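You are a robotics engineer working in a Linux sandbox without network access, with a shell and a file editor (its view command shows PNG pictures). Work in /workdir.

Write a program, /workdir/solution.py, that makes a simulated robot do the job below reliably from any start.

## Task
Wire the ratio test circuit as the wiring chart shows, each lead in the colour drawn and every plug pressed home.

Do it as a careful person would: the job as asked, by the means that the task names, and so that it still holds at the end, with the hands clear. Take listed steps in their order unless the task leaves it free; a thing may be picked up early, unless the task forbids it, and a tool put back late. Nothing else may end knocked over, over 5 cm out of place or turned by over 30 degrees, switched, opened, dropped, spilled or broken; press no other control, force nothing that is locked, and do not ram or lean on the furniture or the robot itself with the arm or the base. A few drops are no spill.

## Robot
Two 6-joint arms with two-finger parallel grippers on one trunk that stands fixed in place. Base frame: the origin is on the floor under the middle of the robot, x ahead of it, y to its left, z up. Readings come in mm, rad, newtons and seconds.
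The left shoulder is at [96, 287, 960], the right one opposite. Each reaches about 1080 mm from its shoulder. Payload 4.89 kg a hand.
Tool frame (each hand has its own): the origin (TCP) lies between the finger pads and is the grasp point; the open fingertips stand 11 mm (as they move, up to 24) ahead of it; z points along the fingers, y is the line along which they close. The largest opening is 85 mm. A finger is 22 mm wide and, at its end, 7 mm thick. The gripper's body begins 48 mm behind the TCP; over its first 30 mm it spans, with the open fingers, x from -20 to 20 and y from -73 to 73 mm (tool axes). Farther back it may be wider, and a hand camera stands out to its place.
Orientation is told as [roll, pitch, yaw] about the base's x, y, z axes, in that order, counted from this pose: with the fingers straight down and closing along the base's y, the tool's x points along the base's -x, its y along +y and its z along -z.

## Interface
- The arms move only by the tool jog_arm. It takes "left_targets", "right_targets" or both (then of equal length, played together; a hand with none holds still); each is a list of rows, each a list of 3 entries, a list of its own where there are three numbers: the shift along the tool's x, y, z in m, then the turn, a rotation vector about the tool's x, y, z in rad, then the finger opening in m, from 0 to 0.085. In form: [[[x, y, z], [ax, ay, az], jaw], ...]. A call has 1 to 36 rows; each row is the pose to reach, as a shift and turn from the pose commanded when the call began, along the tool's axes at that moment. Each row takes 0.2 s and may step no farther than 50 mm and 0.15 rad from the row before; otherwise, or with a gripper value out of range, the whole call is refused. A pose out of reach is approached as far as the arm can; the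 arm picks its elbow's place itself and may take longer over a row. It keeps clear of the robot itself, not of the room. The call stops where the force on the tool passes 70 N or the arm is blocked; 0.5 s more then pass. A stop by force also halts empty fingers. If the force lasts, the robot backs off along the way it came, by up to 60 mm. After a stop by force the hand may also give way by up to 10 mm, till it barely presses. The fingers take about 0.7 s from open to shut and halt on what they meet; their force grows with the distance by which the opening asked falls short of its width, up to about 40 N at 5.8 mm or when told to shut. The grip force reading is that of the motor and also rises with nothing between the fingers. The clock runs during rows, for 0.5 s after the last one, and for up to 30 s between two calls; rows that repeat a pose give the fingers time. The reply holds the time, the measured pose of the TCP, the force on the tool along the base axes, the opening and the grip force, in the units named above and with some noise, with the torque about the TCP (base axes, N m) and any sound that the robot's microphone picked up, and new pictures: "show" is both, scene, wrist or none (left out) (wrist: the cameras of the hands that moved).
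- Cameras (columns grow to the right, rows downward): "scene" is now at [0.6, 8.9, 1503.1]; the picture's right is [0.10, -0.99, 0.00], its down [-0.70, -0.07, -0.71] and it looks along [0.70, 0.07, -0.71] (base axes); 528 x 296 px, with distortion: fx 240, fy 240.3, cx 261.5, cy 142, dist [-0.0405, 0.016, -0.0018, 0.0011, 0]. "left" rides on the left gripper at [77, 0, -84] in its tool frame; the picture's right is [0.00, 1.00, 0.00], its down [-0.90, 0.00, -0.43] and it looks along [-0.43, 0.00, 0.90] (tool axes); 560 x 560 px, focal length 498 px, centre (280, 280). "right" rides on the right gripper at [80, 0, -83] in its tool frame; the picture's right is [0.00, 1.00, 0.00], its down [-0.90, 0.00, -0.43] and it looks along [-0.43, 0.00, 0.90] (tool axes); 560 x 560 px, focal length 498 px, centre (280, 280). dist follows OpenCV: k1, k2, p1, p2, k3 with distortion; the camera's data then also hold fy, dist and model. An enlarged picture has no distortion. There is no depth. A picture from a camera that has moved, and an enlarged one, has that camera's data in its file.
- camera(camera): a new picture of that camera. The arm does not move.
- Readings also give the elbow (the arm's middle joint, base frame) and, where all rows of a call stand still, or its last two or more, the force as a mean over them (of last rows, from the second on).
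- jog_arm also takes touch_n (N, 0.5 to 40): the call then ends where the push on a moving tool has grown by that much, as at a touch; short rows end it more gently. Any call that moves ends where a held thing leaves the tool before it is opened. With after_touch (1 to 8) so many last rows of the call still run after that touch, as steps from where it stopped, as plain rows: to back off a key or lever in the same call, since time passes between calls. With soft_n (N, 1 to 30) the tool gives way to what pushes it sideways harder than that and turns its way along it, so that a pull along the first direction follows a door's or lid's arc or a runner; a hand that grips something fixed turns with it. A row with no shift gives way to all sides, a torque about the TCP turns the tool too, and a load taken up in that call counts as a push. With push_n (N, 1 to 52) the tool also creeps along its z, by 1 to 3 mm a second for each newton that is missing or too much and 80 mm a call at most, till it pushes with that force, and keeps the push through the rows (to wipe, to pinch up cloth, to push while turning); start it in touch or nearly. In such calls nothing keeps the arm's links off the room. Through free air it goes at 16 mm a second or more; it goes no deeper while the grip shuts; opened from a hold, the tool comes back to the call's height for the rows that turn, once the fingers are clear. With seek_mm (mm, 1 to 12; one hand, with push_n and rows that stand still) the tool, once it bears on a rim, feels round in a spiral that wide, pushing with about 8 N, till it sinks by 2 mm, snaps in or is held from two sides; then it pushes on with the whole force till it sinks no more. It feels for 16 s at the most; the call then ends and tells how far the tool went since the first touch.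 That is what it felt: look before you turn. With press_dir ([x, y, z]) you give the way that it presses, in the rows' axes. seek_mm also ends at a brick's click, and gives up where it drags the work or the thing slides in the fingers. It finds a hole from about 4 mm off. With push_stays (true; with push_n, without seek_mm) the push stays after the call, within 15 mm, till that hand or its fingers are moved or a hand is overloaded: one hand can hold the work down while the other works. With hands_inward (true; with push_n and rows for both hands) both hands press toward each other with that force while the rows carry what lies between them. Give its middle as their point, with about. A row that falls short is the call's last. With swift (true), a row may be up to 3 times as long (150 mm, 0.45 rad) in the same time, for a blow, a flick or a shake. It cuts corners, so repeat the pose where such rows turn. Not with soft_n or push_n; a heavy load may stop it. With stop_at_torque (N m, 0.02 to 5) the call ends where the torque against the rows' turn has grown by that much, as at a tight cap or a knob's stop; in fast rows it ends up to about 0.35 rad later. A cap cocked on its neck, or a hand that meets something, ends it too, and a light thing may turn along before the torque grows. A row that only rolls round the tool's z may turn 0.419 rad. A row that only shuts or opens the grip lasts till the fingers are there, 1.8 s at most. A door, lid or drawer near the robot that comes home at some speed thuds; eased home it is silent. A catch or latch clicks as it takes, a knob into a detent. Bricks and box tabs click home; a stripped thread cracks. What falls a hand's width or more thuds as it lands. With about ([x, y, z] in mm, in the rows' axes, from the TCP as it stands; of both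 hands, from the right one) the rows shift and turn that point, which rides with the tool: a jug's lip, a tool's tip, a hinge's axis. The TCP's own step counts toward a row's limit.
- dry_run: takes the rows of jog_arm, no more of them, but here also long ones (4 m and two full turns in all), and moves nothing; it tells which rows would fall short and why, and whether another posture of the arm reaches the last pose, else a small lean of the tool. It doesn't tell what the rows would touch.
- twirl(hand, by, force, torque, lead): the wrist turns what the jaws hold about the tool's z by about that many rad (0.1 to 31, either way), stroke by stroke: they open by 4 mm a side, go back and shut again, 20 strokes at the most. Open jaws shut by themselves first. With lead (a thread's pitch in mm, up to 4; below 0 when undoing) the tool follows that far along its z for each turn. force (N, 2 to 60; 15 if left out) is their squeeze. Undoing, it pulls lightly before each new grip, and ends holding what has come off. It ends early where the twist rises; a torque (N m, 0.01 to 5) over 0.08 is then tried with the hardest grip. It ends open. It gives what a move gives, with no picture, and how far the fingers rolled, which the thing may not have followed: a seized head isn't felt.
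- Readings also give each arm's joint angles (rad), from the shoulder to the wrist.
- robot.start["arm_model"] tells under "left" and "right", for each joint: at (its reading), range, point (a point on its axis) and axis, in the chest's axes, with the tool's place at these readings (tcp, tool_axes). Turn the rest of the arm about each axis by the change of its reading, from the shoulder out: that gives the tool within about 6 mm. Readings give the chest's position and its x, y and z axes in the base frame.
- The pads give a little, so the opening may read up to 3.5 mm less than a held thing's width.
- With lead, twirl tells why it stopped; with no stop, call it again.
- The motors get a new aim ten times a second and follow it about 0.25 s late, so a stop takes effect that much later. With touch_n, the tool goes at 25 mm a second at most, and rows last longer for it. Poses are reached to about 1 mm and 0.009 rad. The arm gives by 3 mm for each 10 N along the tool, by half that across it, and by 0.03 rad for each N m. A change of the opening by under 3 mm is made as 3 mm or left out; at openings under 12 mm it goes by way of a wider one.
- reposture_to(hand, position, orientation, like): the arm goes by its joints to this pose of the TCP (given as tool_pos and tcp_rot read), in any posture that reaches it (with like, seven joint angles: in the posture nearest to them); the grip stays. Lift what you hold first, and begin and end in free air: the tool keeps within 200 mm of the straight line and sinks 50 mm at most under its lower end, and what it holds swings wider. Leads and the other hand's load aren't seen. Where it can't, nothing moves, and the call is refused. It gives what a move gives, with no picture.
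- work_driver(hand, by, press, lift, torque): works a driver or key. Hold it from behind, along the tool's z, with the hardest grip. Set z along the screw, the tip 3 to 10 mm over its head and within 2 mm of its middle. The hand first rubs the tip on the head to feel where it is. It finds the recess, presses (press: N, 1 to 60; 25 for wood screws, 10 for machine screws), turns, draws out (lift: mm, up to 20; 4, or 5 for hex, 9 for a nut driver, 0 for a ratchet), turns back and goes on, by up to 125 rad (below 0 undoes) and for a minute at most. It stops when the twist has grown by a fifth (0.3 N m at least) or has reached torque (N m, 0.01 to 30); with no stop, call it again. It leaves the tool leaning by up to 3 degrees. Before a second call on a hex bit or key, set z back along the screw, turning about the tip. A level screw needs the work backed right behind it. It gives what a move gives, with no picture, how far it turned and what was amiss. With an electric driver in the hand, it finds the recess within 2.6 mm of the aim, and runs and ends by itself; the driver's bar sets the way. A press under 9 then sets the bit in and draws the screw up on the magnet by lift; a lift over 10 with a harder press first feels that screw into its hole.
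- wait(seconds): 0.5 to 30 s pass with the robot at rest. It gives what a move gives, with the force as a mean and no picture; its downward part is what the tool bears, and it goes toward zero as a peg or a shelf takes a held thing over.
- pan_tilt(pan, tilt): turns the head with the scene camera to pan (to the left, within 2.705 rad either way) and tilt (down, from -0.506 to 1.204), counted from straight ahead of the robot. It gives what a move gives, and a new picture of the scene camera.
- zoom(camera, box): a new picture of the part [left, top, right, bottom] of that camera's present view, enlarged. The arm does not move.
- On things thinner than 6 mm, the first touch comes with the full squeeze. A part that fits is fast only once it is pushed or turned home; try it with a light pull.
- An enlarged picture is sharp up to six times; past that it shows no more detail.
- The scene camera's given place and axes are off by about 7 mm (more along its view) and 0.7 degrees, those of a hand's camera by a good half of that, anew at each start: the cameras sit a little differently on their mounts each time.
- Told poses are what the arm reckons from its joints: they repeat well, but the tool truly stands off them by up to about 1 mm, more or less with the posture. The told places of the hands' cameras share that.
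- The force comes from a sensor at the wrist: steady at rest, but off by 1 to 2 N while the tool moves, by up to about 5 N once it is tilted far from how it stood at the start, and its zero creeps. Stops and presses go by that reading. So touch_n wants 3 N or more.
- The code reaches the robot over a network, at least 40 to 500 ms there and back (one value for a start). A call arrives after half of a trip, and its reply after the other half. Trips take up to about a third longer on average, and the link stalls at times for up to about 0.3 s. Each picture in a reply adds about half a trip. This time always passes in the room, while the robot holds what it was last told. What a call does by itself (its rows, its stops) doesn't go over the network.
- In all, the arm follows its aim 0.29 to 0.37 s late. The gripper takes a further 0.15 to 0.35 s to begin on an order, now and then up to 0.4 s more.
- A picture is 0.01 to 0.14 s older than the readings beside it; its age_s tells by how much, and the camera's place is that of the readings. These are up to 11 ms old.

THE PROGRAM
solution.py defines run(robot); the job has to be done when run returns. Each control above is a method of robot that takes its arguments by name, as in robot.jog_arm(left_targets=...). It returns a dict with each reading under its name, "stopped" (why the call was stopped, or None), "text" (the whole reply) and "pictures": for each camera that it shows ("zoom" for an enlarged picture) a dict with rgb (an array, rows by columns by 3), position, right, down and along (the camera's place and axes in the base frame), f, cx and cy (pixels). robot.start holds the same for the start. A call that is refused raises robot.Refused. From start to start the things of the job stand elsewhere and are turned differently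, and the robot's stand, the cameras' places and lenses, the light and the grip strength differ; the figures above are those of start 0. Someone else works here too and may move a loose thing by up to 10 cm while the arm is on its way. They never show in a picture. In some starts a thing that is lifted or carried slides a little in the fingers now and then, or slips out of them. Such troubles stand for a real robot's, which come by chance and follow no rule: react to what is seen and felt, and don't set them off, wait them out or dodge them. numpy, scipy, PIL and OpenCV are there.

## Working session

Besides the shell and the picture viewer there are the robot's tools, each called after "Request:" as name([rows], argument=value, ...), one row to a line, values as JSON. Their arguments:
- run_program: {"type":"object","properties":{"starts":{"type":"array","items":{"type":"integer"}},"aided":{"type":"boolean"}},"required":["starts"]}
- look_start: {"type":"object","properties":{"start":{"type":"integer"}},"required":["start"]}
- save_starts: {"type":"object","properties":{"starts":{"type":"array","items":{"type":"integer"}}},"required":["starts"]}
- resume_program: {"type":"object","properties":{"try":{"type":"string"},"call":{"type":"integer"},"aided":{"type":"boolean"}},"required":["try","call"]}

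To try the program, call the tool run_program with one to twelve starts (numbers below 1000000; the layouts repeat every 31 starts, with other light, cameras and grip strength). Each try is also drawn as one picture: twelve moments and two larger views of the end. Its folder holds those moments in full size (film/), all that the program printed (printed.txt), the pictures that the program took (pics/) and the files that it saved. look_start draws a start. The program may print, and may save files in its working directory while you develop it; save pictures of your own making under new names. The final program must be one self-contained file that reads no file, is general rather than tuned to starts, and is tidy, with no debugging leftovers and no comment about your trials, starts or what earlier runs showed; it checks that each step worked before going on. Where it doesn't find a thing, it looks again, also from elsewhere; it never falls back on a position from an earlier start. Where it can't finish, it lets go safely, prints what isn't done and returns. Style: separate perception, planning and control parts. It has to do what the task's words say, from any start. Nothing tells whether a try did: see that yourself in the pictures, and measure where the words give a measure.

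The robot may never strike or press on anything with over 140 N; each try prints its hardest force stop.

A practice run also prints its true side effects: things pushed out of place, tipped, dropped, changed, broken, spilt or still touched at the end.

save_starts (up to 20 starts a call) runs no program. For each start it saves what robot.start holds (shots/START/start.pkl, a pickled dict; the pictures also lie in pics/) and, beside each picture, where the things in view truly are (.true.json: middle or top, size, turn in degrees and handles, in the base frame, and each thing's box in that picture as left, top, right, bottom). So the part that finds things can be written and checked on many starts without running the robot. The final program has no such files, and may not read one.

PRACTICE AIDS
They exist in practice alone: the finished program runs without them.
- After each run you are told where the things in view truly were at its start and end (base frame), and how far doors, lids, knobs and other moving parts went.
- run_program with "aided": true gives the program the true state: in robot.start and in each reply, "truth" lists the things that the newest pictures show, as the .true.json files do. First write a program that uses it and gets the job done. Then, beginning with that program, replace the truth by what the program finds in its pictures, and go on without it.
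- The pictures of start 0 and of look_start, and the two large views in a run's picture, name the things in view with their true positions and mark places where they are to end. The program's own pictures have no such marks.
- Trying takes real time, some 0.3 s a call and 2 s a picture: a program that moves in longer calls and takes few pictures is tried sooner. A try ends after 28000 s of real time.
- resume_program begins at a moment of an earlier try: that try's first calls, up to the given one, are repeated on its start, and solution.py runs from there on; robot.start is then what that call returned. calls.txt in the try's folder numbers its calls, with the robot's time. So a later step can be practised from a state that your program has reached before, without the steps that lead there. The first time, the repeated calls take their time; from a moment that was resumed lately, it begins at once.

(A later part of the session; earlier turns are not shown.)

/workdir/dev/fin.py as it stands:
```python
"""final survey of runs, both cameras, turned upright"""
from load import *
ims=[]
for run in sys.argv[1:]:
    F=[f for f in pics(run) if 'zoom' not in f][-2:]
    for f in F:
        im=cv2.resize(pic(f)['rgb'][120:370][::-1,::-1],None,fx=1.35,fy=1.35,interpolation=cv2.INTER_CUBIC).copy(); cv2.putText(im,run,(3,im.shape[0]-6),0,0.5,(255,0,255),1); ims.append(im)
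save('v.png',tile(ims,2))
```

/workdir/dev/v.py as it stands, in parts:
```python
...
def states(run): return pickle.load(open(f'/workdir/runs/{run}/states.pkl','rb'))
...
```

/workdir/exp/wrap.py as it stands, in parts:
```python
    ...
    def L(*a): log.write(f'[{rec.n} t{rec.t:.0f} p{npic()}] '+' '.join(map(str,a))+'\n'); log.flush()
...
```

View /workdir/tmp/v.png

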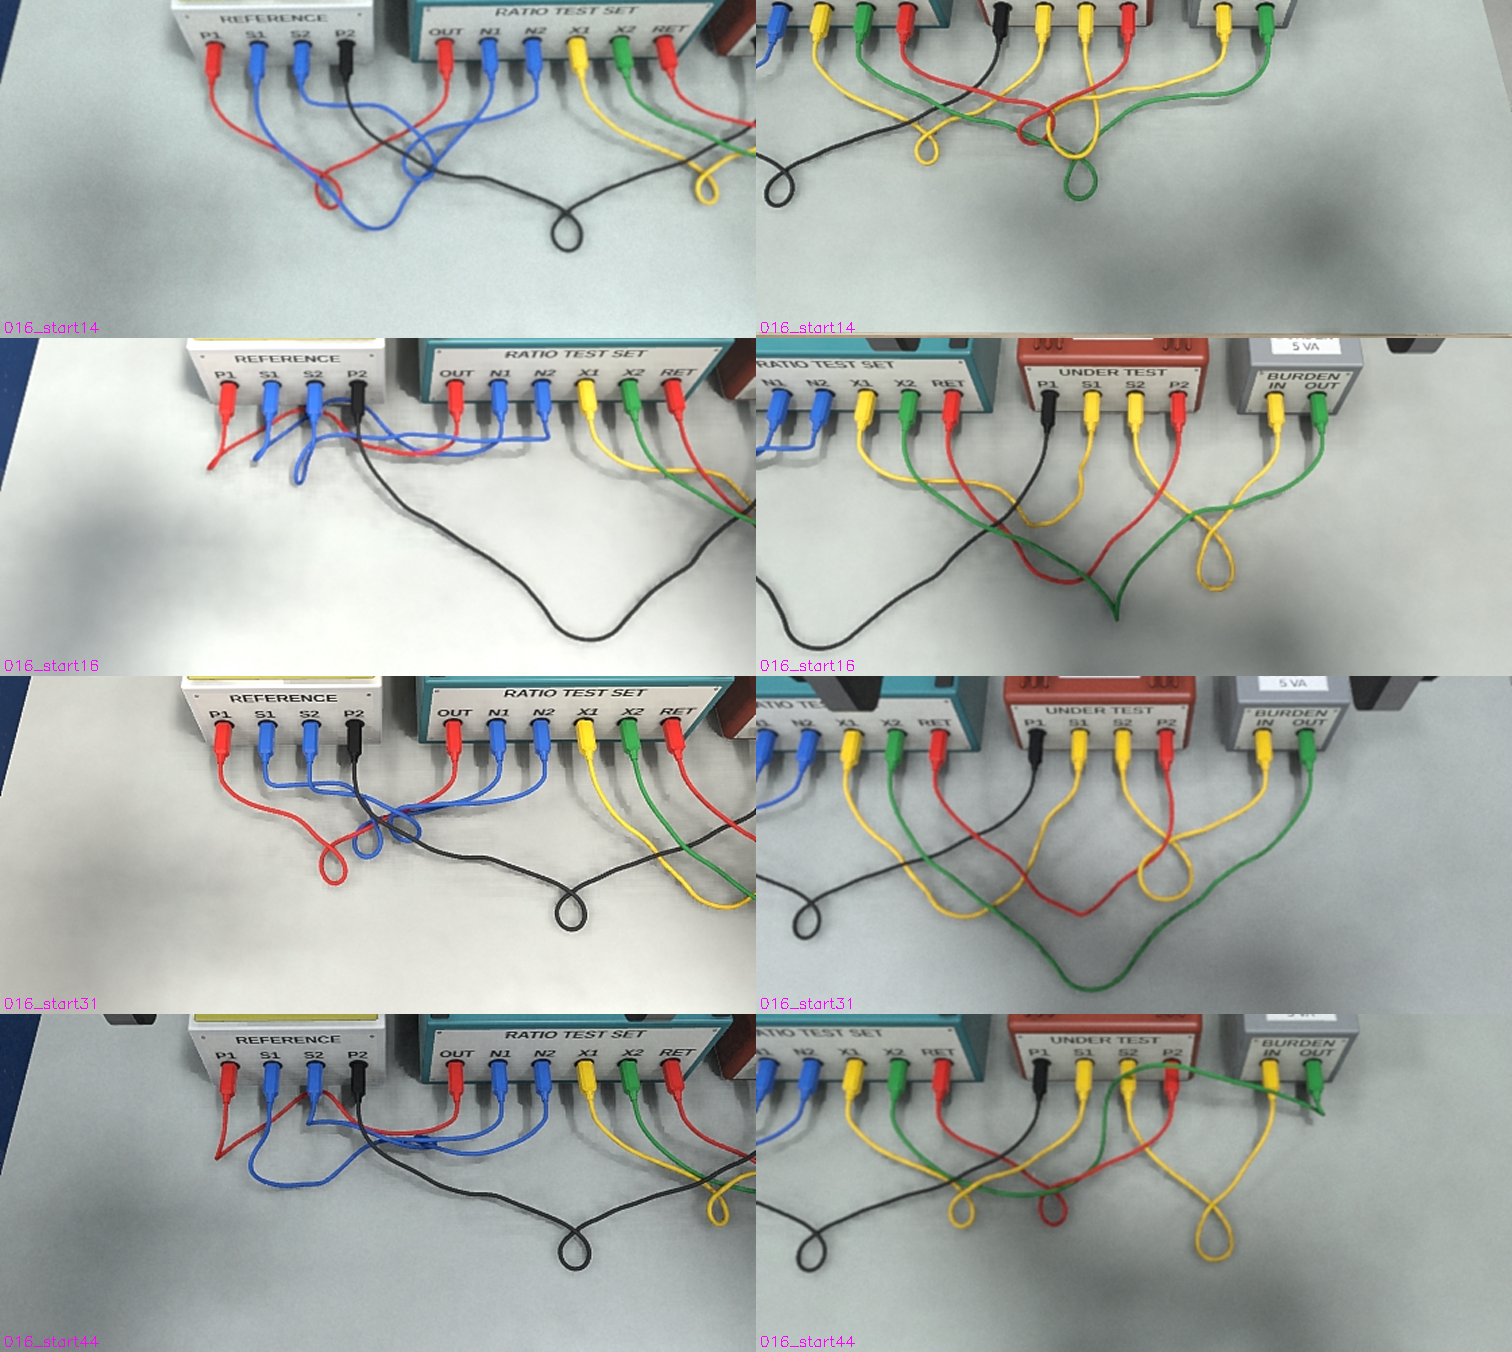

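Request:
run_program(starts=[45,76,36,39])

```text
start 45: the program ran to its end; ended at 1116 s after 448 calls; force stops 0; side effects: none; picture: runs/017_start45/film.png
truly, at the start (base frame, mm): red patch lead middle [771.0, 626.0, 743.0]; red test plug middle [828.0, 519.0, 746.0], turned -161.0 degrees; red test plug middle [787.0, 505.0, 746.0], turned -162.0 degrees; black patch lead middle [615.0, 560.0, 743.0]; black test plug middle [661.0, 396.0, 746.0], turned -171.0 degrees; black test plug middle [618.0, 389.0, 746.0], turned -171.0 degrees; red patch lead middle [668.0, 44.0, 744.0]; red test plug middle [648.0, 165.0, 746.0], turned -6.0 degrees; red test plug middle [688.0, 162.0, 746.0], turned 3.0 degrees; blue patch lead middle [844.0, 353.0, 743.0]; blue test plug middle [845.0, 230.0, 746.0], turned 152.0 degrees; blue test plug middle [806.0, 250.0, 746.0], turned 152.0 degrees; blue patch lead middle [702.0, 676.0, 756.0]; blue test plug middle [704.0, 556.0, 746.0], turned 71.0 degrees; blue test plug middle [675.0, 562.0, 746.0], turned 91.0 degrees; yellow patch lead middle [732.0, 57.0, 744.0]
truly, at the end (base frame, mm): red patch lead middle [772.0, 616.0, 763.0]; red test plug middle [858.0, 510.0, 780.0], turned -90.0 degrees; red test plug middle [858.0, 720.0, 780.0], turned -90.0 degrees; black patch lead middle [749.0, 412.0, 760.0]; black test plug middle [858.0, 600.0, 780.0], turned -90.0 degrees; red patch lead middle [756.0, 193.0, 761.0]; red test plug middle [858.0, 310.0, 780.0], turned -90.0 degrees; blue patch lead middle [787.0, 534.0, 774.0]; blue test plug middle [858.0, 640.0, 780.0], turned -90.0 degrees; blue test plug middle [858.0, 430.0, 780.0], turned -90.0 degrees; blue patch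 lead middle [757.0, 578.0, 767.0]; blue test plug middle [858.0, 680.0, 780.0], turned -70.0 degrees; blue test plug middle [858.0, 470.0, 780.0], turned -82.0 degrees; yellow patch lead middle [767.0, 87.0, 761.0]; yellow patch lead middle [770.0, 285.0, 762.0]; yellow test plug middle [857.0, 390.0, 780.0], turned -90.0 degrees
20 steps 3 remarks; ['blue plug: it sits badly in the fingers', 'blue plug: it is laid down again']

start 76: the program ran to its end; ended at 1080 s after 412 calls; force stops 0; side effects: none; picture: runs/017_start76/film.png
truly, at the start (base frame, mm): red patch lead middle [771.0, 626.0, 743.0]; red test plug middle [828.0, 519.0, 746.0], turned -161.0 degrees; red test plug middle [787.0, 505.0, 746.0], turned -162.0 degrees; black patch lead middle [615.0, 560.0, 743.0]; black test plug middle [661.0, 396.0, 746.0], turned -171.0 degrees; black test plug middle [618.0, 389.0, 746.0], turned -171.0 degrees; red patch lead middle [668.0, 44.0, 744.0]; red test plug middle [648.0, 165.0, 746.0], turned -6.0 degrees; red test plug middle [688.0, 162.0, 746.0], turned 3.0 degrees; blue patch lead middle [844.0, 353.0, 743.0]; blue test plug middle [845.0, 230.0, 746.0], turned 152.0 degrees; blue test plug middle [806.0, 250.0, 746.0], turned 152.0 degrees; blue patch lead middle [702.0, 676.0, 756.0]; blue test plug middle [704.0, 556.0, 746.0], turned 71.0 degrees; blue test plug middle [675.0, 562.0, 746.0], turned 91.0 degrees; yellow patch lead middle [732.0, 57.0, 744.0]
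truly, at the end (base frame, mm): red patch lead middle [771.0, 616.0, 763.0]; red test plug middle [858.0, 510.0, 780.0], turned -90.0 degrees; red test plug middle [858.0, 720.0, 780.0], turned -90.0 degrees; black patch lead middle [751.0, 410.0, 757.0]; black test plug middle [858.0, 600.0, 780.0], turned -90.0 degrees; red patch lead middle [756.0, 193.0, 761.0]; red test plug middle [857.0, 310.0, 780.0], turned -90.0 degrees; blue patch lead middle [789.0, 534.0, 769.0]; blue test plug middle [858.0, 640.0, 780.0], turned -90.0 degrees; blue test plug middle [858.0, 430.0, 780.0], turned -91.0 degrees; blue patch lead middle [825.0, 591.0, 770.0]; blue test plug middle [858.0, 470.0, 780.0], turned -72.0 degrees; blue test plug middle [857.0, 680.0, 780.0], turned -119.0 degrees; yellow patch lead middle [767.0, 87.0, 761.0]; yellow patch lead middle [770.0, 285.0, 762.0]; yellow test plug middle [858.0, 390.0, 780.0], turned -90.0 degrees
18 steps 0 remarks; []

start 36: the program ran to its end; ended at 894 s after 344 calls; force stops 0; side effects: none; picture: runs/017_start36/film.png
truly, at the start (base frame, mm): red patch lead middle [811.0, 447.0, 743.0]; red test plug middle [826.0, 326.0, 746.0], turned 176.0 degrees; red test plug middle [782.0, 329.0, 746.0], turned 176.0 degrees; black patch lead middle [624.0, 308.0, 743.0]; black test plug middle [647.0, 139.0, 746.0], turned -180.0 degrees; black test plug middle [603.0, 139.0, 746.0], turned -180.0 degrees; red patch lead middle [717.0, -186.0, 743.0]; red test plug middle [694.0, -67.0, 746.0], turned 0.0 degrees; red test plug middle [738.0, -67.0, 746.0], turned 0.0 degrees; blue patch lead middle [779.0, 236.0, 743.0]; blue test plug middle [816.0, 120.0, 746.0], turned -173.0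 degrees; blue test plug middle [772.0, 115.0, 746.0], turned -173.0 degrees; blue patch lead middle [733.0, 474.0, 743.0]; blue test plug middle [737.0, 353.0, 746.0], turned 171.0 degrees; blue test plug middle [694.0, 360.0, 746.0], turned 171.0 degrees; yellow patch lead middle [834.0, -145.0, 743.0]
truly, at the end (base frame, mm): red patch lead middle [772.0, 416.0, 763.0]; red test plug middle [858.0, 310.0, 780.0], turned -90.0 degrees; red test plug middle [858.0, 520.0, 780.0], turned -90.0 degrees; black patch lead middle [749.0, 211.0, 760.0]; black test plug middle [858.0, 400.0, 780.0], turned -90.0 degrees; red patch lead middle [754.0, 4.0, 760.0]; red test plug middle [858.0, 110.0, 780.0], turned -90.0 degrees; blue patch lead middle [787.0, 341.0, 769.0]; blue test plug middle [858.0, 440.0, 780.0], turned -90.0 degrees; blue test plug middle [858.0, 230.0, 780.0], turned -90.0 degrees; blue patch lead middle [807.0, 401.0, 762.0]; blue test plug middle [857.0, 270.0, 780.0], turned -90.0 degrees; blue test plug middle [858.0, 480.0, 780.0], turned -90.0 degrees; yellow patch lead middle [756.0, -128.0, 761.0]; yellow patch lead middle [758.0, 89.0, 761.0]; yellow test plug middle [858.0, 190.0, 780.0], turned -90.0 degrees
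16 steps 0 remarks; []

start 39: the program ran to its end; ended at 1014 s after 396 calls; force stops 0; side effects: none; picture: runs/017_start39/film.png
truly, at the start (base frame, mm): red patch lead middle [766.0, 474.0, 743.0]; red test plug middle [844.0, 382.0, 746.0], turned -150.0 degrees; red test plug middle [806.0, 360.0, 746.0], turned -150.0 degrees; black patch lead middle [681.0, 404.0, 746.0]; black test plug middle [653.0, 238.0, 746.0], turned 162.0 degrees; black test plug middle [611.0, 252.0, 746.0], turned 162.0 degrees; red patch lead middle [733.0, -180.0, 743.0]; red test plug middle [702.0, -63.0, 746.0], turned 4.0 degrees; red test plug middle [746.0, -60.0, 746.0], turned 4.0 degrees; blue patch lead middle [825.0, 213.0, 743.0]; blue test plug middle [813.0, 92.0, 746.0], turned 164.0 degrees; blue test plug middle [771.0, 104.0, 746.0], turned 164.0 degrees; blue patch lead middle [683.0, 481.0, 743.0]; blue test plug middle [747.0, 378.0, 746.0], turned -159.0 degrees; blue test plug middle [706.0, 362.0, 746.0], turned -159.0 degrees; yellow patch lead middle [829.0, -124.0, 743.0]
truly, at the end (base frame, mm): red patch lead middle [792.0, 414.0, 770.0]; red test plug middle [858.0, 310.0, 780.0], turned -90.0 degrees; red test plug middle [858.0, 520.0, 780.0], turned -90.0 degrees; black patch lead middle [779.0, 257.0, 774.0]; black test plug middle [858.0, 400.0, 780.0], turned -49.0 degrees; black test plug middle [858.0, 20.0, 780.0], turned -91.0 degrees; red patch lead middle [754.0, 5.0, 761.0]; red test plug middle [857.0, 110.0, 780.0], turned -90.0 degrees; blue patch lead middle [811.0, 360.0, 763.0]; blue test plug middle [856.0, 230.0, 780.0], turned -90.0 degrees; blue test plug middle [858.0, 440.0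, 780.0], turned -90.0 degrees; blue patch lead middle [781.0, 370.0, 771.0]; blue test plug middle [858.0, 270.0, 780.0], turned -90.0 degrees; blue test plug middle [857.0, 480.0, 780.0], turned -89.0 degrees; yellow patch lead middle [756.0, -125.0, 761.0]; yellow patch lead middle [764.0, 79.0, 767.0]
18 steps 4 remarks; ['blue plug: it sits badly in the fingers', 'blue plug: it is laid down again']
```

```bash
cd /workdir; grep -v -E "ring \[|again" runs/017_start39/log.txt | sed -E 's/ +/ /g; s/array//g' | cut -c1-175 | head -120; ls runs/017_start39/ runs/017_start39/film; cat runs/017_start39/printed.txt
```

```text
[39 t50 p21] STEP 0 red@[800. 367.] left sock 0 cost 0.5 [body c0.0 x-18 arc0 o24 t10 r0 y-60 z26 sl0] 0.4s try 0 n 0 16 {'yel': 75}
[45 t73 p22] grip 0.0 -> 13.2
[48 t86 p23] hold [-17.2 -0. 23.2] tilt 10.3 cl 0.75 exp [-17.7 -0. 23.6]
[50 t91 p23] enter True [-2.2 -0.6 -0.1]
[53 t96 p23] home True [-19.2 -2. 2. ] 18.7
[55 t99 p23] >> red plug: seated in socket 1
[59 t108 p25] STEP 1 red@[795. 450.] left sock 4 cost 0.0 [body c0.0 x-18 arc0 o24 t10 r0 y-66 z26 sl0] 0.1s try 0 n 1 16 {}
[65 t126 p26] grip 0.0 -> 13.2
[68 t139 p27] hold [-17.5 0.3 23.2] tilt 10.2 cl 0.71 exp [-17.7 0. 23.6]
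[70 t144 p27] enter True [-1.9 -0.7 -0.2]
[72 t148 p27] home True [-15.3 -0.5 1.8] 18.1
[74 t151 p27] >> red plug: seated in socket 5
[78 t160 p29] STEP 2 yellow@[787. -21.] right sock 14 cost 0.6 [body c0.0 x-18 arc0 o24 t10 r0 y100 z27 sl0] 0.3s try 0 n 2 16 {}
[84 t179 p30] grip 0.0 -> 12.9
[87 t193 p31] hold [-16.3 0.2 22.1] tilt 10.3 cl 0.75 exp [-17.7 0. 23.6]
[89 t198 p31] enter True [-2.8 -0.2 1.9]
[91 t201 p31] home True [-19.4 -2.8 5.2] 17.5
[93 t204 p31] >> yellow plug: seated in socket 15
[97 t212 p33] STEP 3 yellow@[ 801. -125.] right sock 12 cost 2.0 [body c2.0 x-18 arc0 o20 t10 r-6 y77 z28 sl0] 0.1s try 0 n 3 16 {}
[103 t229 p34] grip 0.0 -> 13.2
[106 t239 p35] hold [-17.6 0.8 24.1] tilt 10.0 cl 0.73 exp [-17.7 -0. 25.5]
[108 t244 p35] enter True [-2.5 1.2 0.9]
[111 t249 p35] home True [-22.7 -1.7 2.3] 18.4
[113 t252 p35] >> yellow plug: seated in socket 13
[117 t260 p37] STEP 4 blue@[702. 369.] left sock 1 cost 11.4 [body c1.9 x-21 arc0 o20 t10 r0 y-67 z26 sl0] 0.1s try 0 n 4 16 {}
[123 t276 p38] grip 0.0 -> 12.9
[126 t289 p39] hold [-21. -0.1 24.6] tilt 9.4 cl 0.67 exp [-20.7 0. 24.3]
[128 t294 p39] enter True [-0.7 -0.8 -1.9]
[138 t308 p39] home False [-48.5 -1.6 4.3] 23.5
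[140 t312 p40] hold [-15.6 -0. 22.1] tilt 8.8 cl 0.75 exp [-21. -0.1 24.6]
[140 t312 p40] >> blue plug: it sits badly in the fingers
[148 t338 p42] STEP 5 black@[621. 259.] left sock 10 cost 1.9 [body c0.0 x-18 arc0 o24 t10 r0 y-93 z26 sl0] 0.1s try 0 n 4 16 {}
[154 t356 p43] grip 0.0 -> 12.9
[157 t375 p44] hold [-17.5 0.1 23.2] tilt 10.6 cl 0.76 exp [-17.7 0. 23.6]
[159 t380 p44] enter True [-2.3 -1.9 0.3]
[161 t383 p44] home True [-17.2 1.1 3.8] 18.3
[163 t386 p44] >> black plug: seated in socket 11
[167 t396 p46] STEP 6 black@[816. 416.] left sock 3 cost 5.0 [body c0.0 x-18 arc0 o24 t10 r0 y-2 z26 sl0] 0.1s try 0 n 5 16 {}
[173 t413 p47] grip 0.0 -> 13.2
[176 t421 p48] hold [-17.7 0.3 24.2] tilt 9.7 cl 0.76 exp [-17.7 0. 23.6]
[178 t426 p48] enter True [-0.6 -0.8 -0.5]
[181 t431 p48] home True [-18.6 0.1 2.5] 19.1
[183 t434 p48] >> black plug: seated in socket 4
[187 t443 p50] STEP 7 blue@[732. 382.] left sock 5 cost 0.5 [body c0.0 x-18 arc0 o24 t10 r0 y-75 z26 sl0] 0.1s try 1 n 6 16 {}
[193 t460 p51] grip 0.0 -> 13.2
[196 t473 p52] hold [-18.2 0.2 23.8] tilt 10.0 cl 0.67 exp [-17.7 0. 23.6]
[198 t478 p52] enter True [-1.3 -1.8 -0.2]
[201 t483 p52] home True [-19.6 -1. 2.7] 18.7
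[203 t486 p52] >> blue plug: seated in socket 6
[207 t495 p54] STEP 8 blue@[757. 166.] left sock 1 cost 5.0 [body c0.0 x-18 arc0 o24 t10 r0 y-47 z26 sl0] 0.1s try 0 n 7 16 {}
[213 t513 p55] grip 0.0 -> 12.9
[216 t532 p56] hold [-18. 0.2 24. ] tilt 10.1 cl 0.71 exp [-17.7 -0. 23.6]
[218 t537 p56] enter True [-2.9 -1.4 0. ]
[220 t541 p56] home True [-16.2 -2.3 2. ] 17.7
[222 t544 p56] >> blue plug: seated in socket 2
[226 t553 p58] STEP 9 blue@[774. 112.] left sock 6 cost 5.5 [body c0.0 x-18 arc0 o24 t10 r0 y-108 z27 sl0] 0.1s try 0 n 8 16 {}
[232 t571 p59] grip 0.0 -> 13.2
[235 t583 p60] hold [-16. 0.1 24.8] tilt 5.2 cl 0.75 exp [-17.7 0. 26.8]
[235 t583 p60] >> blue plug: it sits badly in the fingers
[243 t611 p62] STEP 10 blue@[795. 169.] left sock 6 cost 11.5 [body c6.0 x-18 arc0 o20 t10 r0 y-93 z29 sl0] 0.1s try 1 n 8 16 {}
[249 t627 p63] grip 0.0 -> 13.2
[252 t637 p64] hold [-17.3 0.1 24.5] tilt 9.9 cl 0.70 exp [-17.7 -0. 25.5]
[254 t642 p64] enter True [-2.7 -0.5 0.2]
[255 t644 p64] home True [-14.6 0.4 2.7] 16.8
[257 t647 p64] >> blue plug: seated in socket 7
[261 t656 p66] STEP 11 blue@[708. 204.] left sock 2 cost 7.9 [body c0.0 x-18 arc0 o24 t10 r0 y-94 z26 sl0] 0.1s try 0 n 9 16 {}
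[267 t675 p67] grip 0.0 -> 13.2
[270 t692 p68] hold [-17. 0.3 23.3] tilt 10.2 cl 0.74 exp [-17.7 0. 23.6]
[272 t697 p68] enter True [-1.3 -1.3 0. ]
[274 t700 p68] home True [-16.2 -0.4 4.2] 18.1
[276 t703 p68] >> blue plug: seated in socket 3
[280 t712 p70] STEP 12 yellow@[749. 151.] left sock 11 cost 0.2 [body c0.0 x-18 arc0 o24 t10 r0 y87 z27 sl0] 0.1s try 0 n 10 16 {}
[286 t730 p71] grip 0.0 -> 12.9
[289 t744 p72] hold [-17.9 0.4 23.6] tilt 9.9 cl 0.73 exp [-17.7 0. 23.6]
[291 t748 p72] enter True [-2.9 -0.8 0.2]
[293 t752 p72] home True [-14.5 0.9 1.7] 17.7
[295 t755 p72] >> yellow plug: seated in socket 12
[299 t765 p74] STEP 13 yellow@[667. 131.] left sock 7 cost 0.0 [body c0.0 x-18 arc0 o24 t10 r0 y113 z27 sl0] 0.0s try 0 n 11 16 {}
[305 t782 p75] grip 0.0 -> 12.9
[308 t794 p76] hold [-16.9 0.4 23.6] tilt 10.0 cl 0.75 exp [-17.7 -0. 23.6]
[310 t799 p76] enter True [-1.9 -2.2 -0.8]
[313 t804 p76] home True [-20.4 -0.1 2.5] 18.5
[315 t807 p76] >> yellow plug: seated in socket 8
[319 t816 p78] STEP 14 red@[748. -69.] right sock 13 cost 0.3 [body c0.0 x-18 arc0 o24 t10 r0 y93 z27 sl0] 0.1s try 0 n 12 16 {}
[325 t830 p79] grip 0.0 -> 12.9
[328 t840 p80] hold [-18.5 0. 23.4] tilt 10.0 cl 0.72 exp [-17.7 0. 23.6]
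[330 t845 p80] enter True [-2.7 0. 0.9]
[332 t849 p80] home True [-15.4 -0.9 2.1] 18.3
[334 t852 p80] >> red plug: seated in socket 14
[338 t860 p82] STEP 15 red@[723. 10.] left sock 9 cost 0.0 [body c0.0 x-18 arc0 o24 t10 r0 y63 z27 sl0] 0.0s try 0 n 13 16 {}
[344 t874 p83] grip 0.0 -> 13.2
[347 t886 p84] hold [-17.9 0.5 23.9] tilt 10.2 cl 0.76 exp [-17.7 0. 23.6]
[349 t891 p84] enter True [-0.5 0.1 0.1]
[351 t895 p84] home True [-14.6 1.6 2.2] 18.2
[353 t897 p84] >> red plug: seated in socket 10
[357 t907 p86] STEP 16 green@[626. 8.] right sock 15 cost 0.5 [body c0.0 x-18 arc0 o24 t10 r0 y77 z27 sl0] 0.0s try 0 n 14 16 {}
[363 t922 p87] grip 0.0 -> 13.2
[366 t940 p88] hold [-17.9 0.5 22.9] tilt 10.0 cl 0.69 exp [-17.7 0. 23.6]
[368 t945 p88] enter True [-1.2 0.1 -0.1]
[370 t949 p88] home True [-15.5 -0.8 2.3] 17.9
[372 t952 p88] >> green plug: seated in socket 16
[376 t960 p90] STEP 17 green@[668. -7.] left sock 8 cost 0.5 [body c0.0 x-18 arc0 o24 t10 r0 y72 z27 sl0] 0.0s try 0 n 15 16 {}
[382 t974 p91] grip 0.0 -> 13.2
[385 t989 p92] hold [-17. 0.5 22.9] tilt 10.3 cl 0.73 exp [-17.7 0. 23.6]
[387 t994 p92] enter True [-1.4 0.2 -0.4]
[389 t997 p92] home True [-15.6 1.5 2.4] 17.9
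[391 t1000 p92] >> green plug: seated in socket 9
[396 t1014 p94] END
runs/017_start39/:
cal.pkl
calls.txt
film
film.png
log.txt
pics
printed.txt
rec.pkl
solution.py
states.pkl

runs/017_start39/film:
00_0s.png
01_28s.png
02_77s.png
03_104s.png
04_156s.png
05_232s.png
06_325s.png
07_464s.png
08_656s.png
09_771s.png
10_903s.png
11_1014s.png
18 steps 4 remarks; ['blue plug: it sits badly in the fingers', 'blue plug: it is laid down again']
```

```bash
cd /workdir/dev; python3 fin.py 017_start45 017_start76 017_start36 017_start39
```

```text
(no output)
```

View /workdir/tmp/v.png

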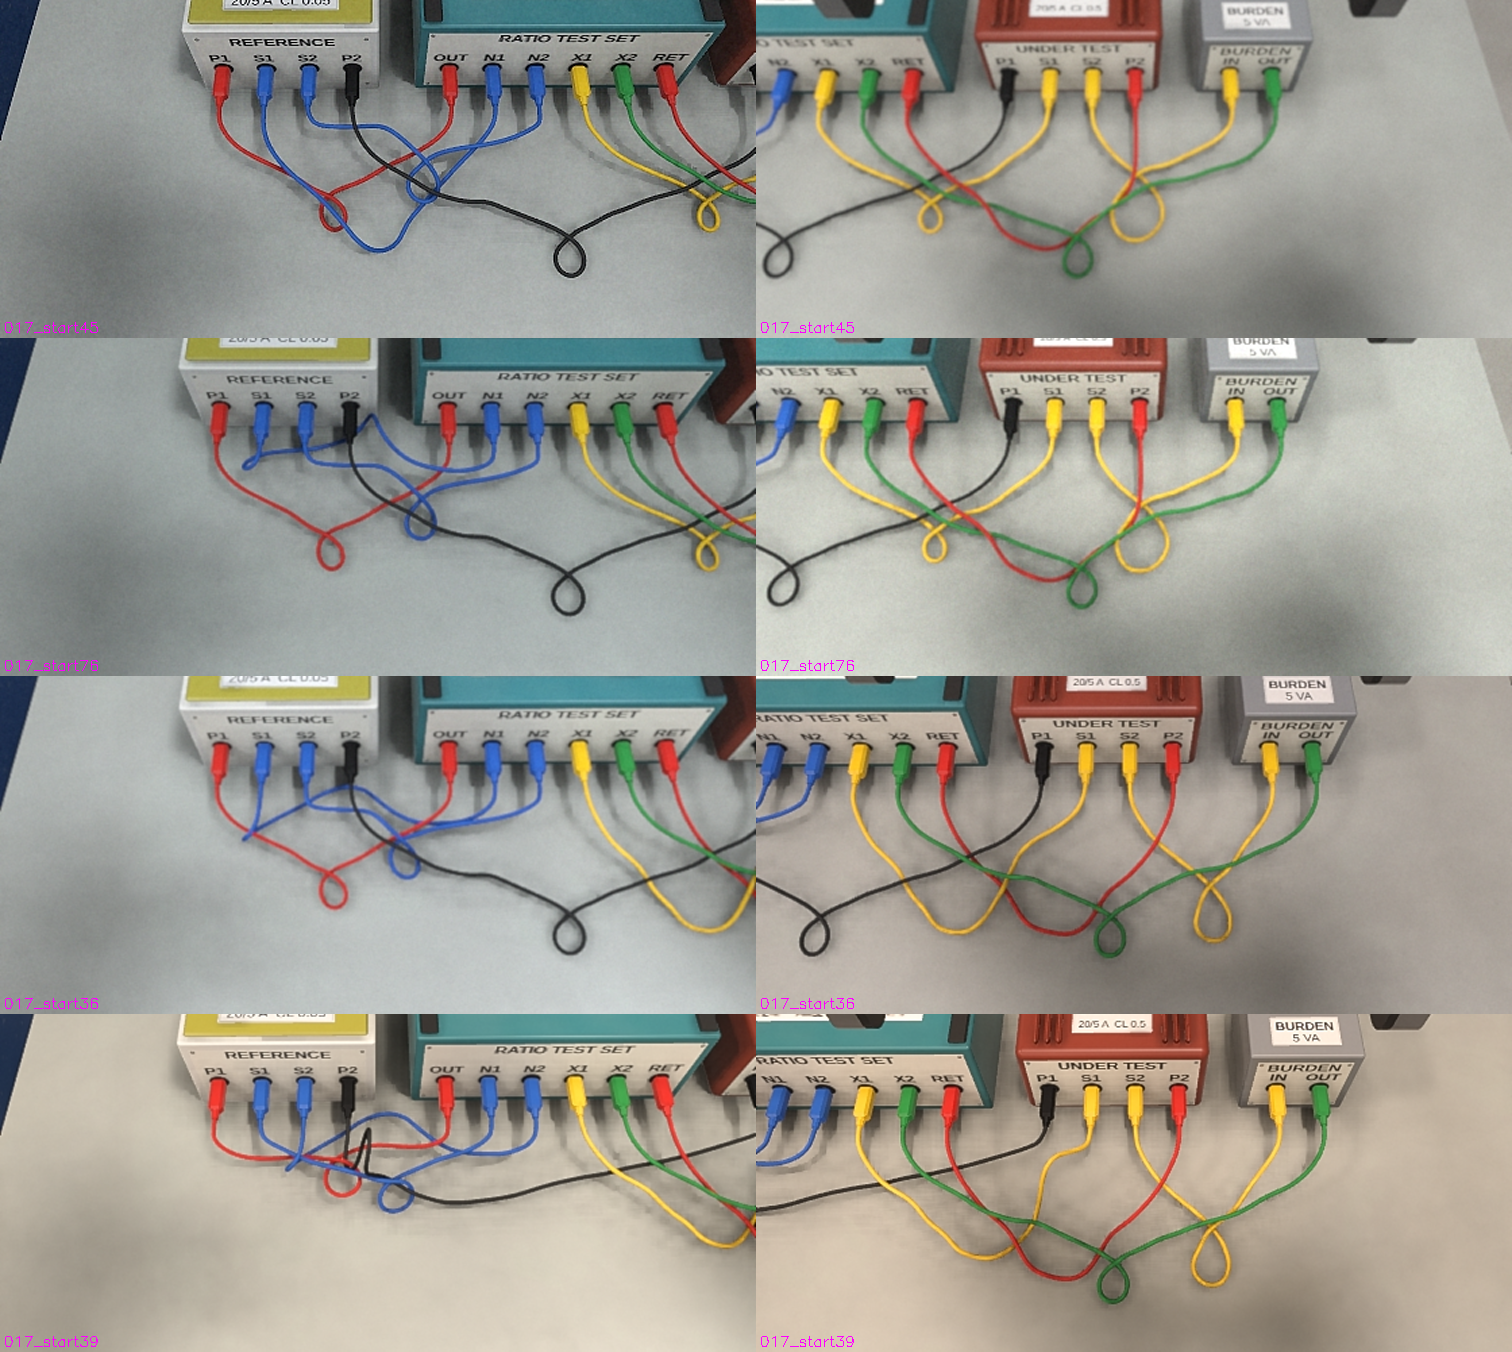

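```bash
cd /workdir; python3 - <<'E'
import pickle,numpy as np
np.set_printoptions(precision=1,suppress=True)
R=pickle.load(open('runs/017_start39/rec.pkl','rb'))
for a,b in ((126,141),(252,258)):
    for k in range(a,b):
        n,kw,r=R[k]
        print(k,n,np.array(r.get('left_tool_pos',[])),np.array(r.get('left_contact_force',[])),r.get('left_opening'),[l for l in r['text'].splitlines() if l.startswith('heard')],r.get('stopped'))
E
cd dev; python3 v.py 017_start39 -c 3 -z 0.9 p39 p40 p64
```

```text
126 zoom [] [] None [] None
127 jog_arm [818.1 480.2 800. ] [-0.9 -0.5  0.1] 12.9 [] None
128 jog_arm [826.1 479.7 800.3] [-0.7 -0.8 -1.9] 12.9 [] None
129 jog_arm [836.  479.8 800.4] [-17.5  -1.2   1. ] 12.9 [] None
130 jog_arm [837.  479.6 800.3] [-21.8  -1.6   2.7] 12.9 [] None
131 jog_arm [837.9 479.6 800.5] [-27.   -2.5   4. ] 12.9 [] None
132 jog_arm [838.4 479.6 800.5] [-31.7  -2.4   4.4] 12.9 [] None
133 jog_arm [838.8 479.8 800.6] [-37.2  -1.8   5.4] 12.9 [] None
134 jog_arm [839.6 479.9 800.3] [-42.4  -2.2   5.1] 12.9 [] None
135 jog_arm [840.  480.  800.1] [-44.9  -2.5   4. ] 12.9 [] None
136 jog_arm [841.  479.9 799.5] [-47.2  -0.4   4.8] 12.9 [] None
137 jog_arm [843.8 479.5 798.7] [-47.3  -1.1   3.9] 12.9 [] None
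138 jog_arm [844.8 479.7 798.8] [-48.5  -1.6   4.3] 12.9 [] None
139 jog_arm [801.4 480.1 800.9] [-0.3  0.2 -0.2] 12.9 [] None
140 zoom [] [] None [] None
252 zoom [] [] None [] None
253 jog_arm [821.9 229.7 800.9] [-0.3 -0.6 -0.3] 13.2 [] None
254 jog_arm [829.7 230.1 801. ] [-2.7 -0.5  0.2] 13.2 [] None
255 jog_arm [841.7 230.  801. ] [-14.6   0.4   2.7] 12.9 ['heard: snap'] None
256 jog_arm [841.8 230.  801.1] [-4.2 -0.3 -0.6] 12.9 [] None
257 jog_arm [841.8 230.  801.2] [-0.5 -1.  -0.1] 22.7 [] None
```

View /workdir/tmp/v.png

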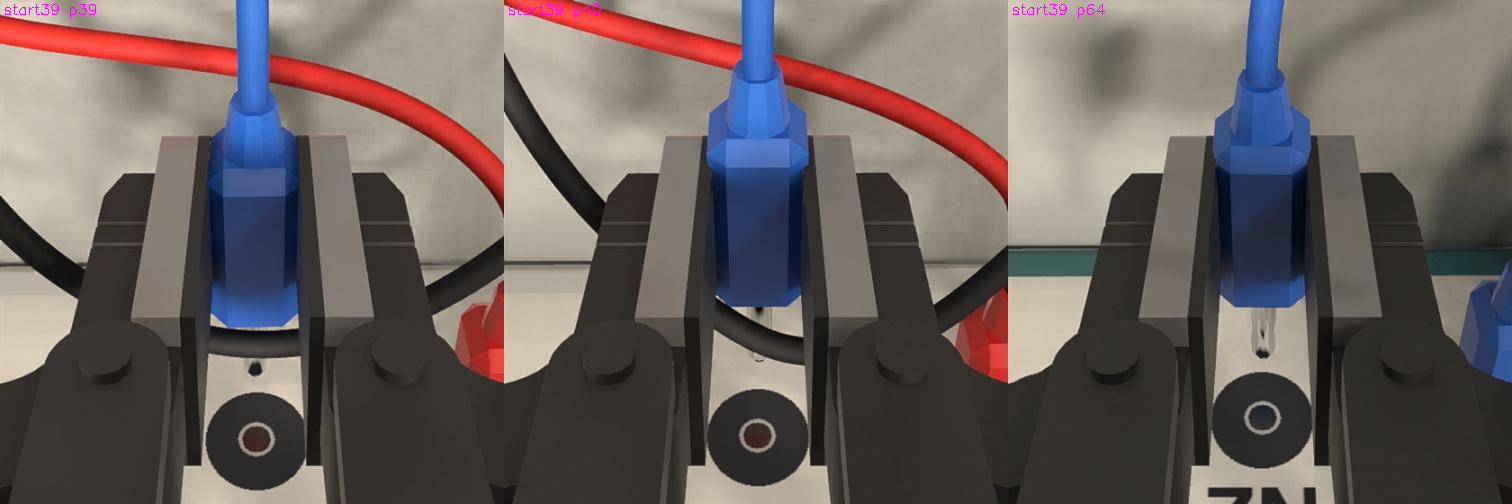

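```bash
cd /workdir; python3 - <<'E'
import re,glob,numpy as np,pickle
for f in sorted(glob.glob('runs/01[0-7]*_start*/log.txt')):
    H=[[float(x) for x in re.findall(r'-?\d+\.?\d*',l.split('home True')[1])][:4] for l in open(f) if 'home True' in l]
    if len(H)>8:
        H=np.array(H); o=np.argsort(H[:,3])
        print(f[5:16],len(H),'F',np.percentile(-H[:,0],[0,50,100]).round(0),'depth',np.percentile(H[:,3],[0,50,100]).round(1),[(H[k,3],-H[k,0]) for k in o[:3]].__repr__().replace('np.float64',''))
E
```

```text
010_start1/ 10 F [14. 18. 22.] depth [17.5 18.6 19.3] [((17.5), (15.9)), ((17.9), (21.2)), ((17.9), (20.6))]
010_start2/ 16 F [14. 19. 24.] depth [16.6 18.  19.3] [((16.6), (17.3)), ((17.3), (14.6)), ((17.4), (13.6))]
010_start4/ 16 F [14. 17. 23.] depth [17.  18.4 19.1] [((17.0), (14.7)), ((17.3), (16.5)), ((17.8), (16.8))]
010_start5/ 16 F [14. 18. 22.] depth [17.2 18.4 19.2] [((17.2), (17.4)), ((17.4), (17.1)), ((17.7), (15.4))]
010_start6/ 16 F [14. 16. 21.] depth [16.5 18.  19.8] [((16.5), (15.3)), ((17.7), (18.7)), ((17.8), (15.9))]
010_start7/ 16 F [13. 16. 21.] depth [17.1 18.1 19.5] [((17.1), (15.7)), ((17.6), (13.1)), ((17.7), (15.5))]
012_start10 16 F [13. 16. 21.] depth [16.2 17.8 18.5] [((16.2), (13.4)), ((17.1), (16.5)), ((17.4), (16.4))]
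012_start11 16 F [15. 17. 22.] depth [16.5 18.  19.2] [((16.5), (14.7)), ((17.3), (17.5)), ((17.5), (17.0))]
012_start32 16 F [14. 17. 22.] depth [17.  18.8 19.7] [((17.0), (15.2)), ((17.0), (17.0)), ((17.3), (16.1))]
012_start33 16 F [14. 15. 20.] depth [16.7 17.9 18.9] [((16.7), (17.8)), ((17.2), (14.0)), ((17.5), (15.2))]
012_start8/ 16 F [15. 17. 21.] depth [16.9 18.1 18.8] [((16.9), (17.1)), ((17.1), (17.0)), ((17.5), (16.0))]
012_start9/ 16 F [14. 17. 21.] depth [16.8 18.2 19.4] [((16.8), (17.7)), ((17.1), (16.7)), ((17.3), (17.0))]
014_start12 16 F [14. 17. 22.] depth [16.6 18.2 19.3] [((16.6), (14.7)), ((17.3), (17.1)), ((17.5), (15.2))]
014_start13 16 F [13. 16. 19.] depth [16.2 17.9 18.9] [((16.2), (13.3)), ((17.2), (16.0)), ((17.6), (15.1))]
014_start15 16 F [14. 17. 21.] depth [16.8 18.4 19.1] [((16.8), (17.5)), ((17.7), (16.1)), ((17.9), (21.3))]
014_start16 15 F [14. 18. 21.] depth [17.  18.3 19.3] [((17.0), (16.0)), ((17.6), (15.6)), ((17.8), (15.2))]
014_start17 16 F [14. 18. 21.] depth [17.4 18.4 19.4] [((17.4), (15.4)), ((17.5), (15.6)), ((18.0), (15.7))]
014_start18 16 F [14. 15. 20.] depth [17.3 18.1 19.4] [((17.3), (15.1)), ((17.5), (15.2)), ((17.5), (14.0))]
014_start19 16 F [14. 16. 22.] depth [16.6 18.  19.1] [((16.6), (14.9)), ((17.4), (15.7)), ((17.5), (15.6))]
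016_start14 16 F [14. 16. 21.] depth [17.2 18.2 19. ] [((17.2), (15.1)), ((17.6), (14.5)), ((17.8), (16.9))]
016_start16 16 F [14. 17. 23.] depth [16.8 18.  19.1] [((16.8), (16.9)), ((17.2), (15.5)), ((17.6), (15.1))]
016_start31 16 F [14. 17. 23.] depth [17.6 18.5 19.5] [((17.6), (16.6)), ((17.7), (14.2)), ((18.0), (14.7))]
016_start44 16 F [14. 17. 20.] depth [17.1 17.6 19. ] [((17.1), (17.1)), ((17.1), (16.5)), ((17.1), (18.3))]
016_start45 16 F [14. 17. 20.] depth [17.4 17.9 18.6] [((17.4), (16.1)), ((17.5), (16.4)), ((17.6), (15.6))]
016_start47 16 F [14. 17. 22.] depth [17.7 18.2 18.7] [((17.7), (15.7)), ((17.8), (21.3)), ((17.8), (16.4))]
017_start36 16 F [14. 16. 19.] depth [16.9 17.6 18.2] [((16.9), (18.8)), ((17.0), (16.0)), ((17.3), (18.5))]
017_start39 16 F [14. 16. 23.] depth [16.8 18.2 19.1] [((16.8), (14.6)), ((17.5), (19.4)), ((17.7), (14.5))]
017_start45 16 F [15. 16. 21.] depth [17.5 17.9 18.4] [((17.5), (17.9)), ((17.6), (16.3)), ((17.6), (16.7))]
017_start76 16 F [14. 16. 20.] depth [17.1 17.9 18.5] [((17.1), (17.4)), ((17.3), (16.3)), ((17.4), (16.0))]
```

```bash
cd /workdir; python3 - <<'E'
import re,glob,numpy as np,pickle
rows=[]
for run in ('017_start39','017_start36','012_start10','014_start13','016_start31'):
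    R=pickle.load(open(f'runs/{run}/rec.pkl','rb')); L=open(f'runs/{run}/log.txt').read().splitlines()
    print(run)
    for i,l in enumerate(L):
        if 'home True' in l:
            b=int(l[1:].split()[0]); a=int(L[i-1][1:].split()[0]); d=float(l.split()[-1])
            h='left' if 'left_targets' in R[b][1] else 'right'
            xe=R[b][2][h+'_tool_pos'][0]
            print('  ',' '.join(f"{d+R[k][2][h+'_tool_pos'][0]-xe:.1f}/{-R[k][2][h+'_contact_force'][0]:.0f}{'*' if 'snap' in R[k][2]['text'] else ''}" for k in range(a,b+3)),f'x={xe:.1f}')
E
grep -h -A3 "heard" runs/017_start39/calls.txt | head
```

```text
017_start39
   4.6/2 15.7/17 16.8/17 18.7/19* 18.7/1 18.7/0 x=843.7
   4.9/2 16.2/14 18.1/15* 18.1/1 18.1/1 x=843.0
   4.5/3 17.4/11* 17.5/19 17.5/1 17.5/1 x=844.6
   4.8/2 17.5/10* 18.3/14 18.4/23 18.4/2 18.3/1 x=843.9
   5.1/2 17.6/10* 18.3/17 18.2/1 18.2/1 x=843.3
   5.0/1 18.0/8* 19.0/12 19.1/19 19.1/2 19.1/1 x=843.7
   4.3/1 14.2/19 17.0/17 18.7/20* 18.7/2 18.7/1 x=842.8
   5.2/3 15.8/16 17.7/16* 17.7/1 17.7/1 x=841.8
   4.8/3 16.8/15* 16.9/4 16.9/0 x=841.7
   4.6/1 14.0/21 18.1/16* 18.1/1 18.1/-0 x=843.4
   4.5/3 15.9/14 17.7/14* 17.8/1 17.8/0 x=842.4
   4.7/2 14.5/20 18.1/13* 18.5/20 18.5/1 18.9/0 x=843.9
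   5.1/3 16.7/13 18.3/15* 18.3/2 18.4/1 x=843.0
   4.8/0 16.5/15 18.2/15* 18.3/4 18.3/0 x=842.5
   4.8/1 17.4/10* 17.9/16 17.9/2 17.9/1 x=843.3
   4.4/1 15.6/15 17.9/16* 17.9/1 17.9/1 x=843.2
017_start36
   4.1/3 16.9/12* 16.9/19 16.9/1 16.9/0 x=843.6
   5.1/2 17.8/10* 18.2/14 18.2/1 18.2/0 x=843.2
   4.2/2 15.6/17 17.5/17* 17.5/1 17.6/1 x=843.6
   4.2/4 15.4/17 17.3/18* 17.2/1 17.3/0 x=843.0
   4.9/2 17.2/11* 17.9/16 17.9/1 17.8/-0 x=843.7
   4.1/2 15.9/12* 17.4/16 17.4/1 17.4/0 x=845.2
   4.4/4 16.3/13* 17.9/16 17.8/1 17.8/0 x=844.4
   4.3/2 16.7/13* 17.7/16 17.7/1 17.7/0 x=842.9
   4.5/5 16.6/14* 17.5/16 17.5/2 17.5/0 x=844.5
   4.5/2 17.0/12* 17.7/16 17.7/0 17.7/-0 x=844.5
   4.7/2 17.5/12* 17.9/17 17.9/2 17.9/0 x=844.9
   4.5/4 17.4/10* 17.5/18 17.5/1 17.4/0 x=844.5
   4.9/2 17.8/9* 17.8/15 17.8/0 17.8/-0 x=842.7
   5.6/-0 15.6/15 17.6/15* 17.6/0 17.6/-0 x=841.8
   3.9/1 16.4/11* 18.0/14 18.0/0 18.0/-0 x=844.6
   3.9/3 13.7/21 17.0/16* 17.0/0 17.0/-0 x=843.8
012_start10
   4.4/2 17.9/10* 17.9/15 17.9/1 17.9/0 x=844.9
   4.8/2 16.5/13 18.2/14* 18.2/1 18.2/0 x=842.3
   4.4/2 16.9/12* 17.9/15 17.9/0 17.9/-0 x=843.7
   4.2/2 16.6/12* 17.6/17 17.6/1 17.6/-0 x=843.1
   4.5/1 17.0/9* 17.8/15 17.8/-0 17.8/-0 x=843.3
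   4.7/2 16.3/13 17.7/13* 18.1/20 18.1/0 18.0/-0 x=843.0
   4.3/2 13.7/21 17.1/16* 17.1/0 17.1/0 x=843.1
   4.1/3 13.5/21 17.5/17* 17.5/-0 17.6/-0 x=843.3
   5.1/1 17.8/9* 18.1/14 18.1/1 18.1/0 x=844.0
   5.0/2 17.8/11* 17.8/18 17.9/4 18.1/-0 x=844.9
   4.2/4 16.2/13* 16.2/0 16.1/0 x=841.8
   4.5/3 15.9/15 17.8/17* 17.8/0 17.8/-0 x=843.3
   4.7/0 14.2/17 16.7/17 18.5/16* 18.5/0 18.5/-0 x=844.4
   4.8/3 16.7/14* 18.0/14 18.1/21 18.1/1 18.1/0 x=844.2
   4.3/1 17.9/9* 18.0/14 18.0/1 18.0/1 x=843.9
   4.2/3 15.3/16 17.4/16* 17.4/1 17.4/1 x=845.1
014_start13
   4.4/3 14.1/21 17.6/17* 17.6/1 17.6/1 x=843.6
   5.4/1 17.1/10 18.7/10* 18.8/17 18.8/-1 18.8/-1 x=843.4
   4.2/2 16.2/13* 16.3/-0 16.3/-0 x=841.9
   5.0/2 17.0/13 18.7/12* 18.8/18 18.8/1 18.8/0 x=844.1
   5.0/2 18.0/9* 18.2/14 18.2/1 18.2/1 x=844.3
   4.6/3 14.3/21 17.7/16* 17.7/1 17.7/0 x=843.5
   4.7/2 17.2/12* 17.9/16 17.9/1 17.9/1 x=843.7
   4.5/4 13.9/23 17.7/16* 17.7/1 17.7/1 x=843.6
   4.7/2 17.1/10* 18.3/14 18.3/0 18.3/-1 x=843.6
   5.2/0 15.8/15 17.2/16* 17.2/0 17.2/0 x=841.9
   4.8/1 14.8/16 17.5/16 18.9/19* 18.9/0 18.9/-0 x=845.3
   4.9/2 15.5/16 17.8/16* 17.8/1 17.8/1 x=842.0
   5.1/3 14.5/19 18.0/16* 18.1/4 18.1/-0 x=842.5
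   4.6/1 14.6/18 18.4/13* 18.8/18 18.7/0 18.7/-0 x=844.5
   4.5/2 16.1/14 17.9/14* 17.9/1 17.9/0 x=844.6
   4.5/3 14.0/20 17.6/15* 17.6/1 17.6/0 x=843.8
016_start31
   4.1/2 15.9/14 17.7/14* 17.7/0 17.7/-0 x=844.4
   4.7/1 17.1/8* 18.0/14 18.0/1 18.0/-0 x=845.5
   5.0/0 15.0/19 17.6/17 19.5/17* 19.5/4 19.5/0 x=841.4
   4.9/0 16.2/13 18.5/13* 18.9/16 18.8/0 18.8/0 x=842.8
   4.7/2 17.0/11* 18.7/13 18.7/21 18.7/0 18.7/-0 x=843.0
   5.2/2 17.0/11* 18.5/14 18.5/1 18.5/0 x=843.4
   5.5/1 18.6/8* 19.0/12 19.1/20 19.1/4 19.9/0 x=843.1
   4.9/2 17.8/8* 18.3/15 18.3/1 18.3/0 x=843.1
   4.7/2 16.9/12* 18.4/14 18.4/23 18.4/2 18.4/0 x=843.0
   4.7/2 17.0/11* 18.3/15 18.3/1 18.3/-0 x=843.5
   4.8/2 17.2/12* 18.5/14 18.5/21 18.5/0 18.5/-0 x=844.3
   4.9/2 18.3/8* 18.5/13 18.6/21 18.6/4 18.6/-0 x=842.7
   4.3/1 17.9/8* 18.0/15 18.0/1 18.0/0 x=844.9
   5.1/2 14.8/17 18.1/13* 18.9/18 18.9/0 18.9/0 x=836.6
   4.2/1 14.0/20 17.6/17* 17.5/0 17.5/-0 x=844.5
   5.2/2 16.8/12 18.3/12* 18.8/18 18.8/-0 19.0/-0 x=843.2
```

```bash
cd /workdir; python3 - <<'E'
import re,glob,numpy as np,pickle
out=[]
for f in sorted(glob.glob('runs/01[0-7]*_start*/states.pkl')):
    S=pickle.load(open(f,'rb'))
    if '016_start45' in f: continue
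    for k,s in enumerate(S):
        st=s['step']
        if not st or st['socket'] is None: continue
        c=st['desc'].split('@')[0]
        n=sum(p[3] is not None for col,ps,w in s['leads'] if col==c for p in ps)
        if c in('red','blue','yellow') and n in (1,2): out.append((round(s['certainty'][c],1),f[5:16],k,c,n,sum(len(ps) for col,ps,w in s['leads'] if col==c)))
out.sort(); print(len(out)); print(*out[:25],sep='\n')
E
```

```text
190
(np.float64(43.5), '010_start7/', 3, 'blue', 1, 4)
(np.float64(61.0), '014_start15', 3, 'blue', 1, 3)
(np.float64(64.8), '014_start16', 4, 'red', 2, 4)
(np.float64(66.8), '016_start44', 2, 'red', 1, 4)
(np.float64(72.8), '016_start47', 4, 'red', 1, 4)
(np.float64(74.7), '017_start36', 3, 'blue', 1, 4)
(np.float64(75.0), '016_start16', 4, 'red', 1, 4)
(np.float64(75.5), '016_start16', 7, 'blue', 1, 4)
(np.float64(78.2), '012_start33', 3, 'blue', 1, 4)
(np.float64(79.8), '014_start12', 3, 'blue', 1, 4)
(np.float64(80.9), '016_start44', 5, 'red', 1, 4)
(np.float64(83.3), '016_start44', 7, 'blue', 1, 4)
(np.float64(83.8), '014_start13', 10, 'blue', 1, 4)
(np.float64(85.0), '017_start39', 8, 'blue', 1, 4)
(np.float64(87.3), '016_start47', 7, 'blue', 1, 4)
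(np.float64(87.8), '014_start16', 3, 'red', 1, 4)
(90.0, '010_start1/', 9, 'yellow', 2, 4)
(90.0, '010_start1/', 11, 'red', 2, 4)
(90.0, '010_start1/', 31, 'blue', 2, 4)
(90.0, '010_start2/', 7, 'blue', 2, 4)
(90.0, '010_start2/', 8, 'blue', 2, 4)
(90.0, '010_start2/', 9, 'blue', 2, 4)
(90.0, '010_start2/', 11, 'red', 2, 4)
(90.0, '010_start2/', 13, 'yellow', 2, 4)
(90.0, '010_start2/', 20, 'blue', 2, 4)
```

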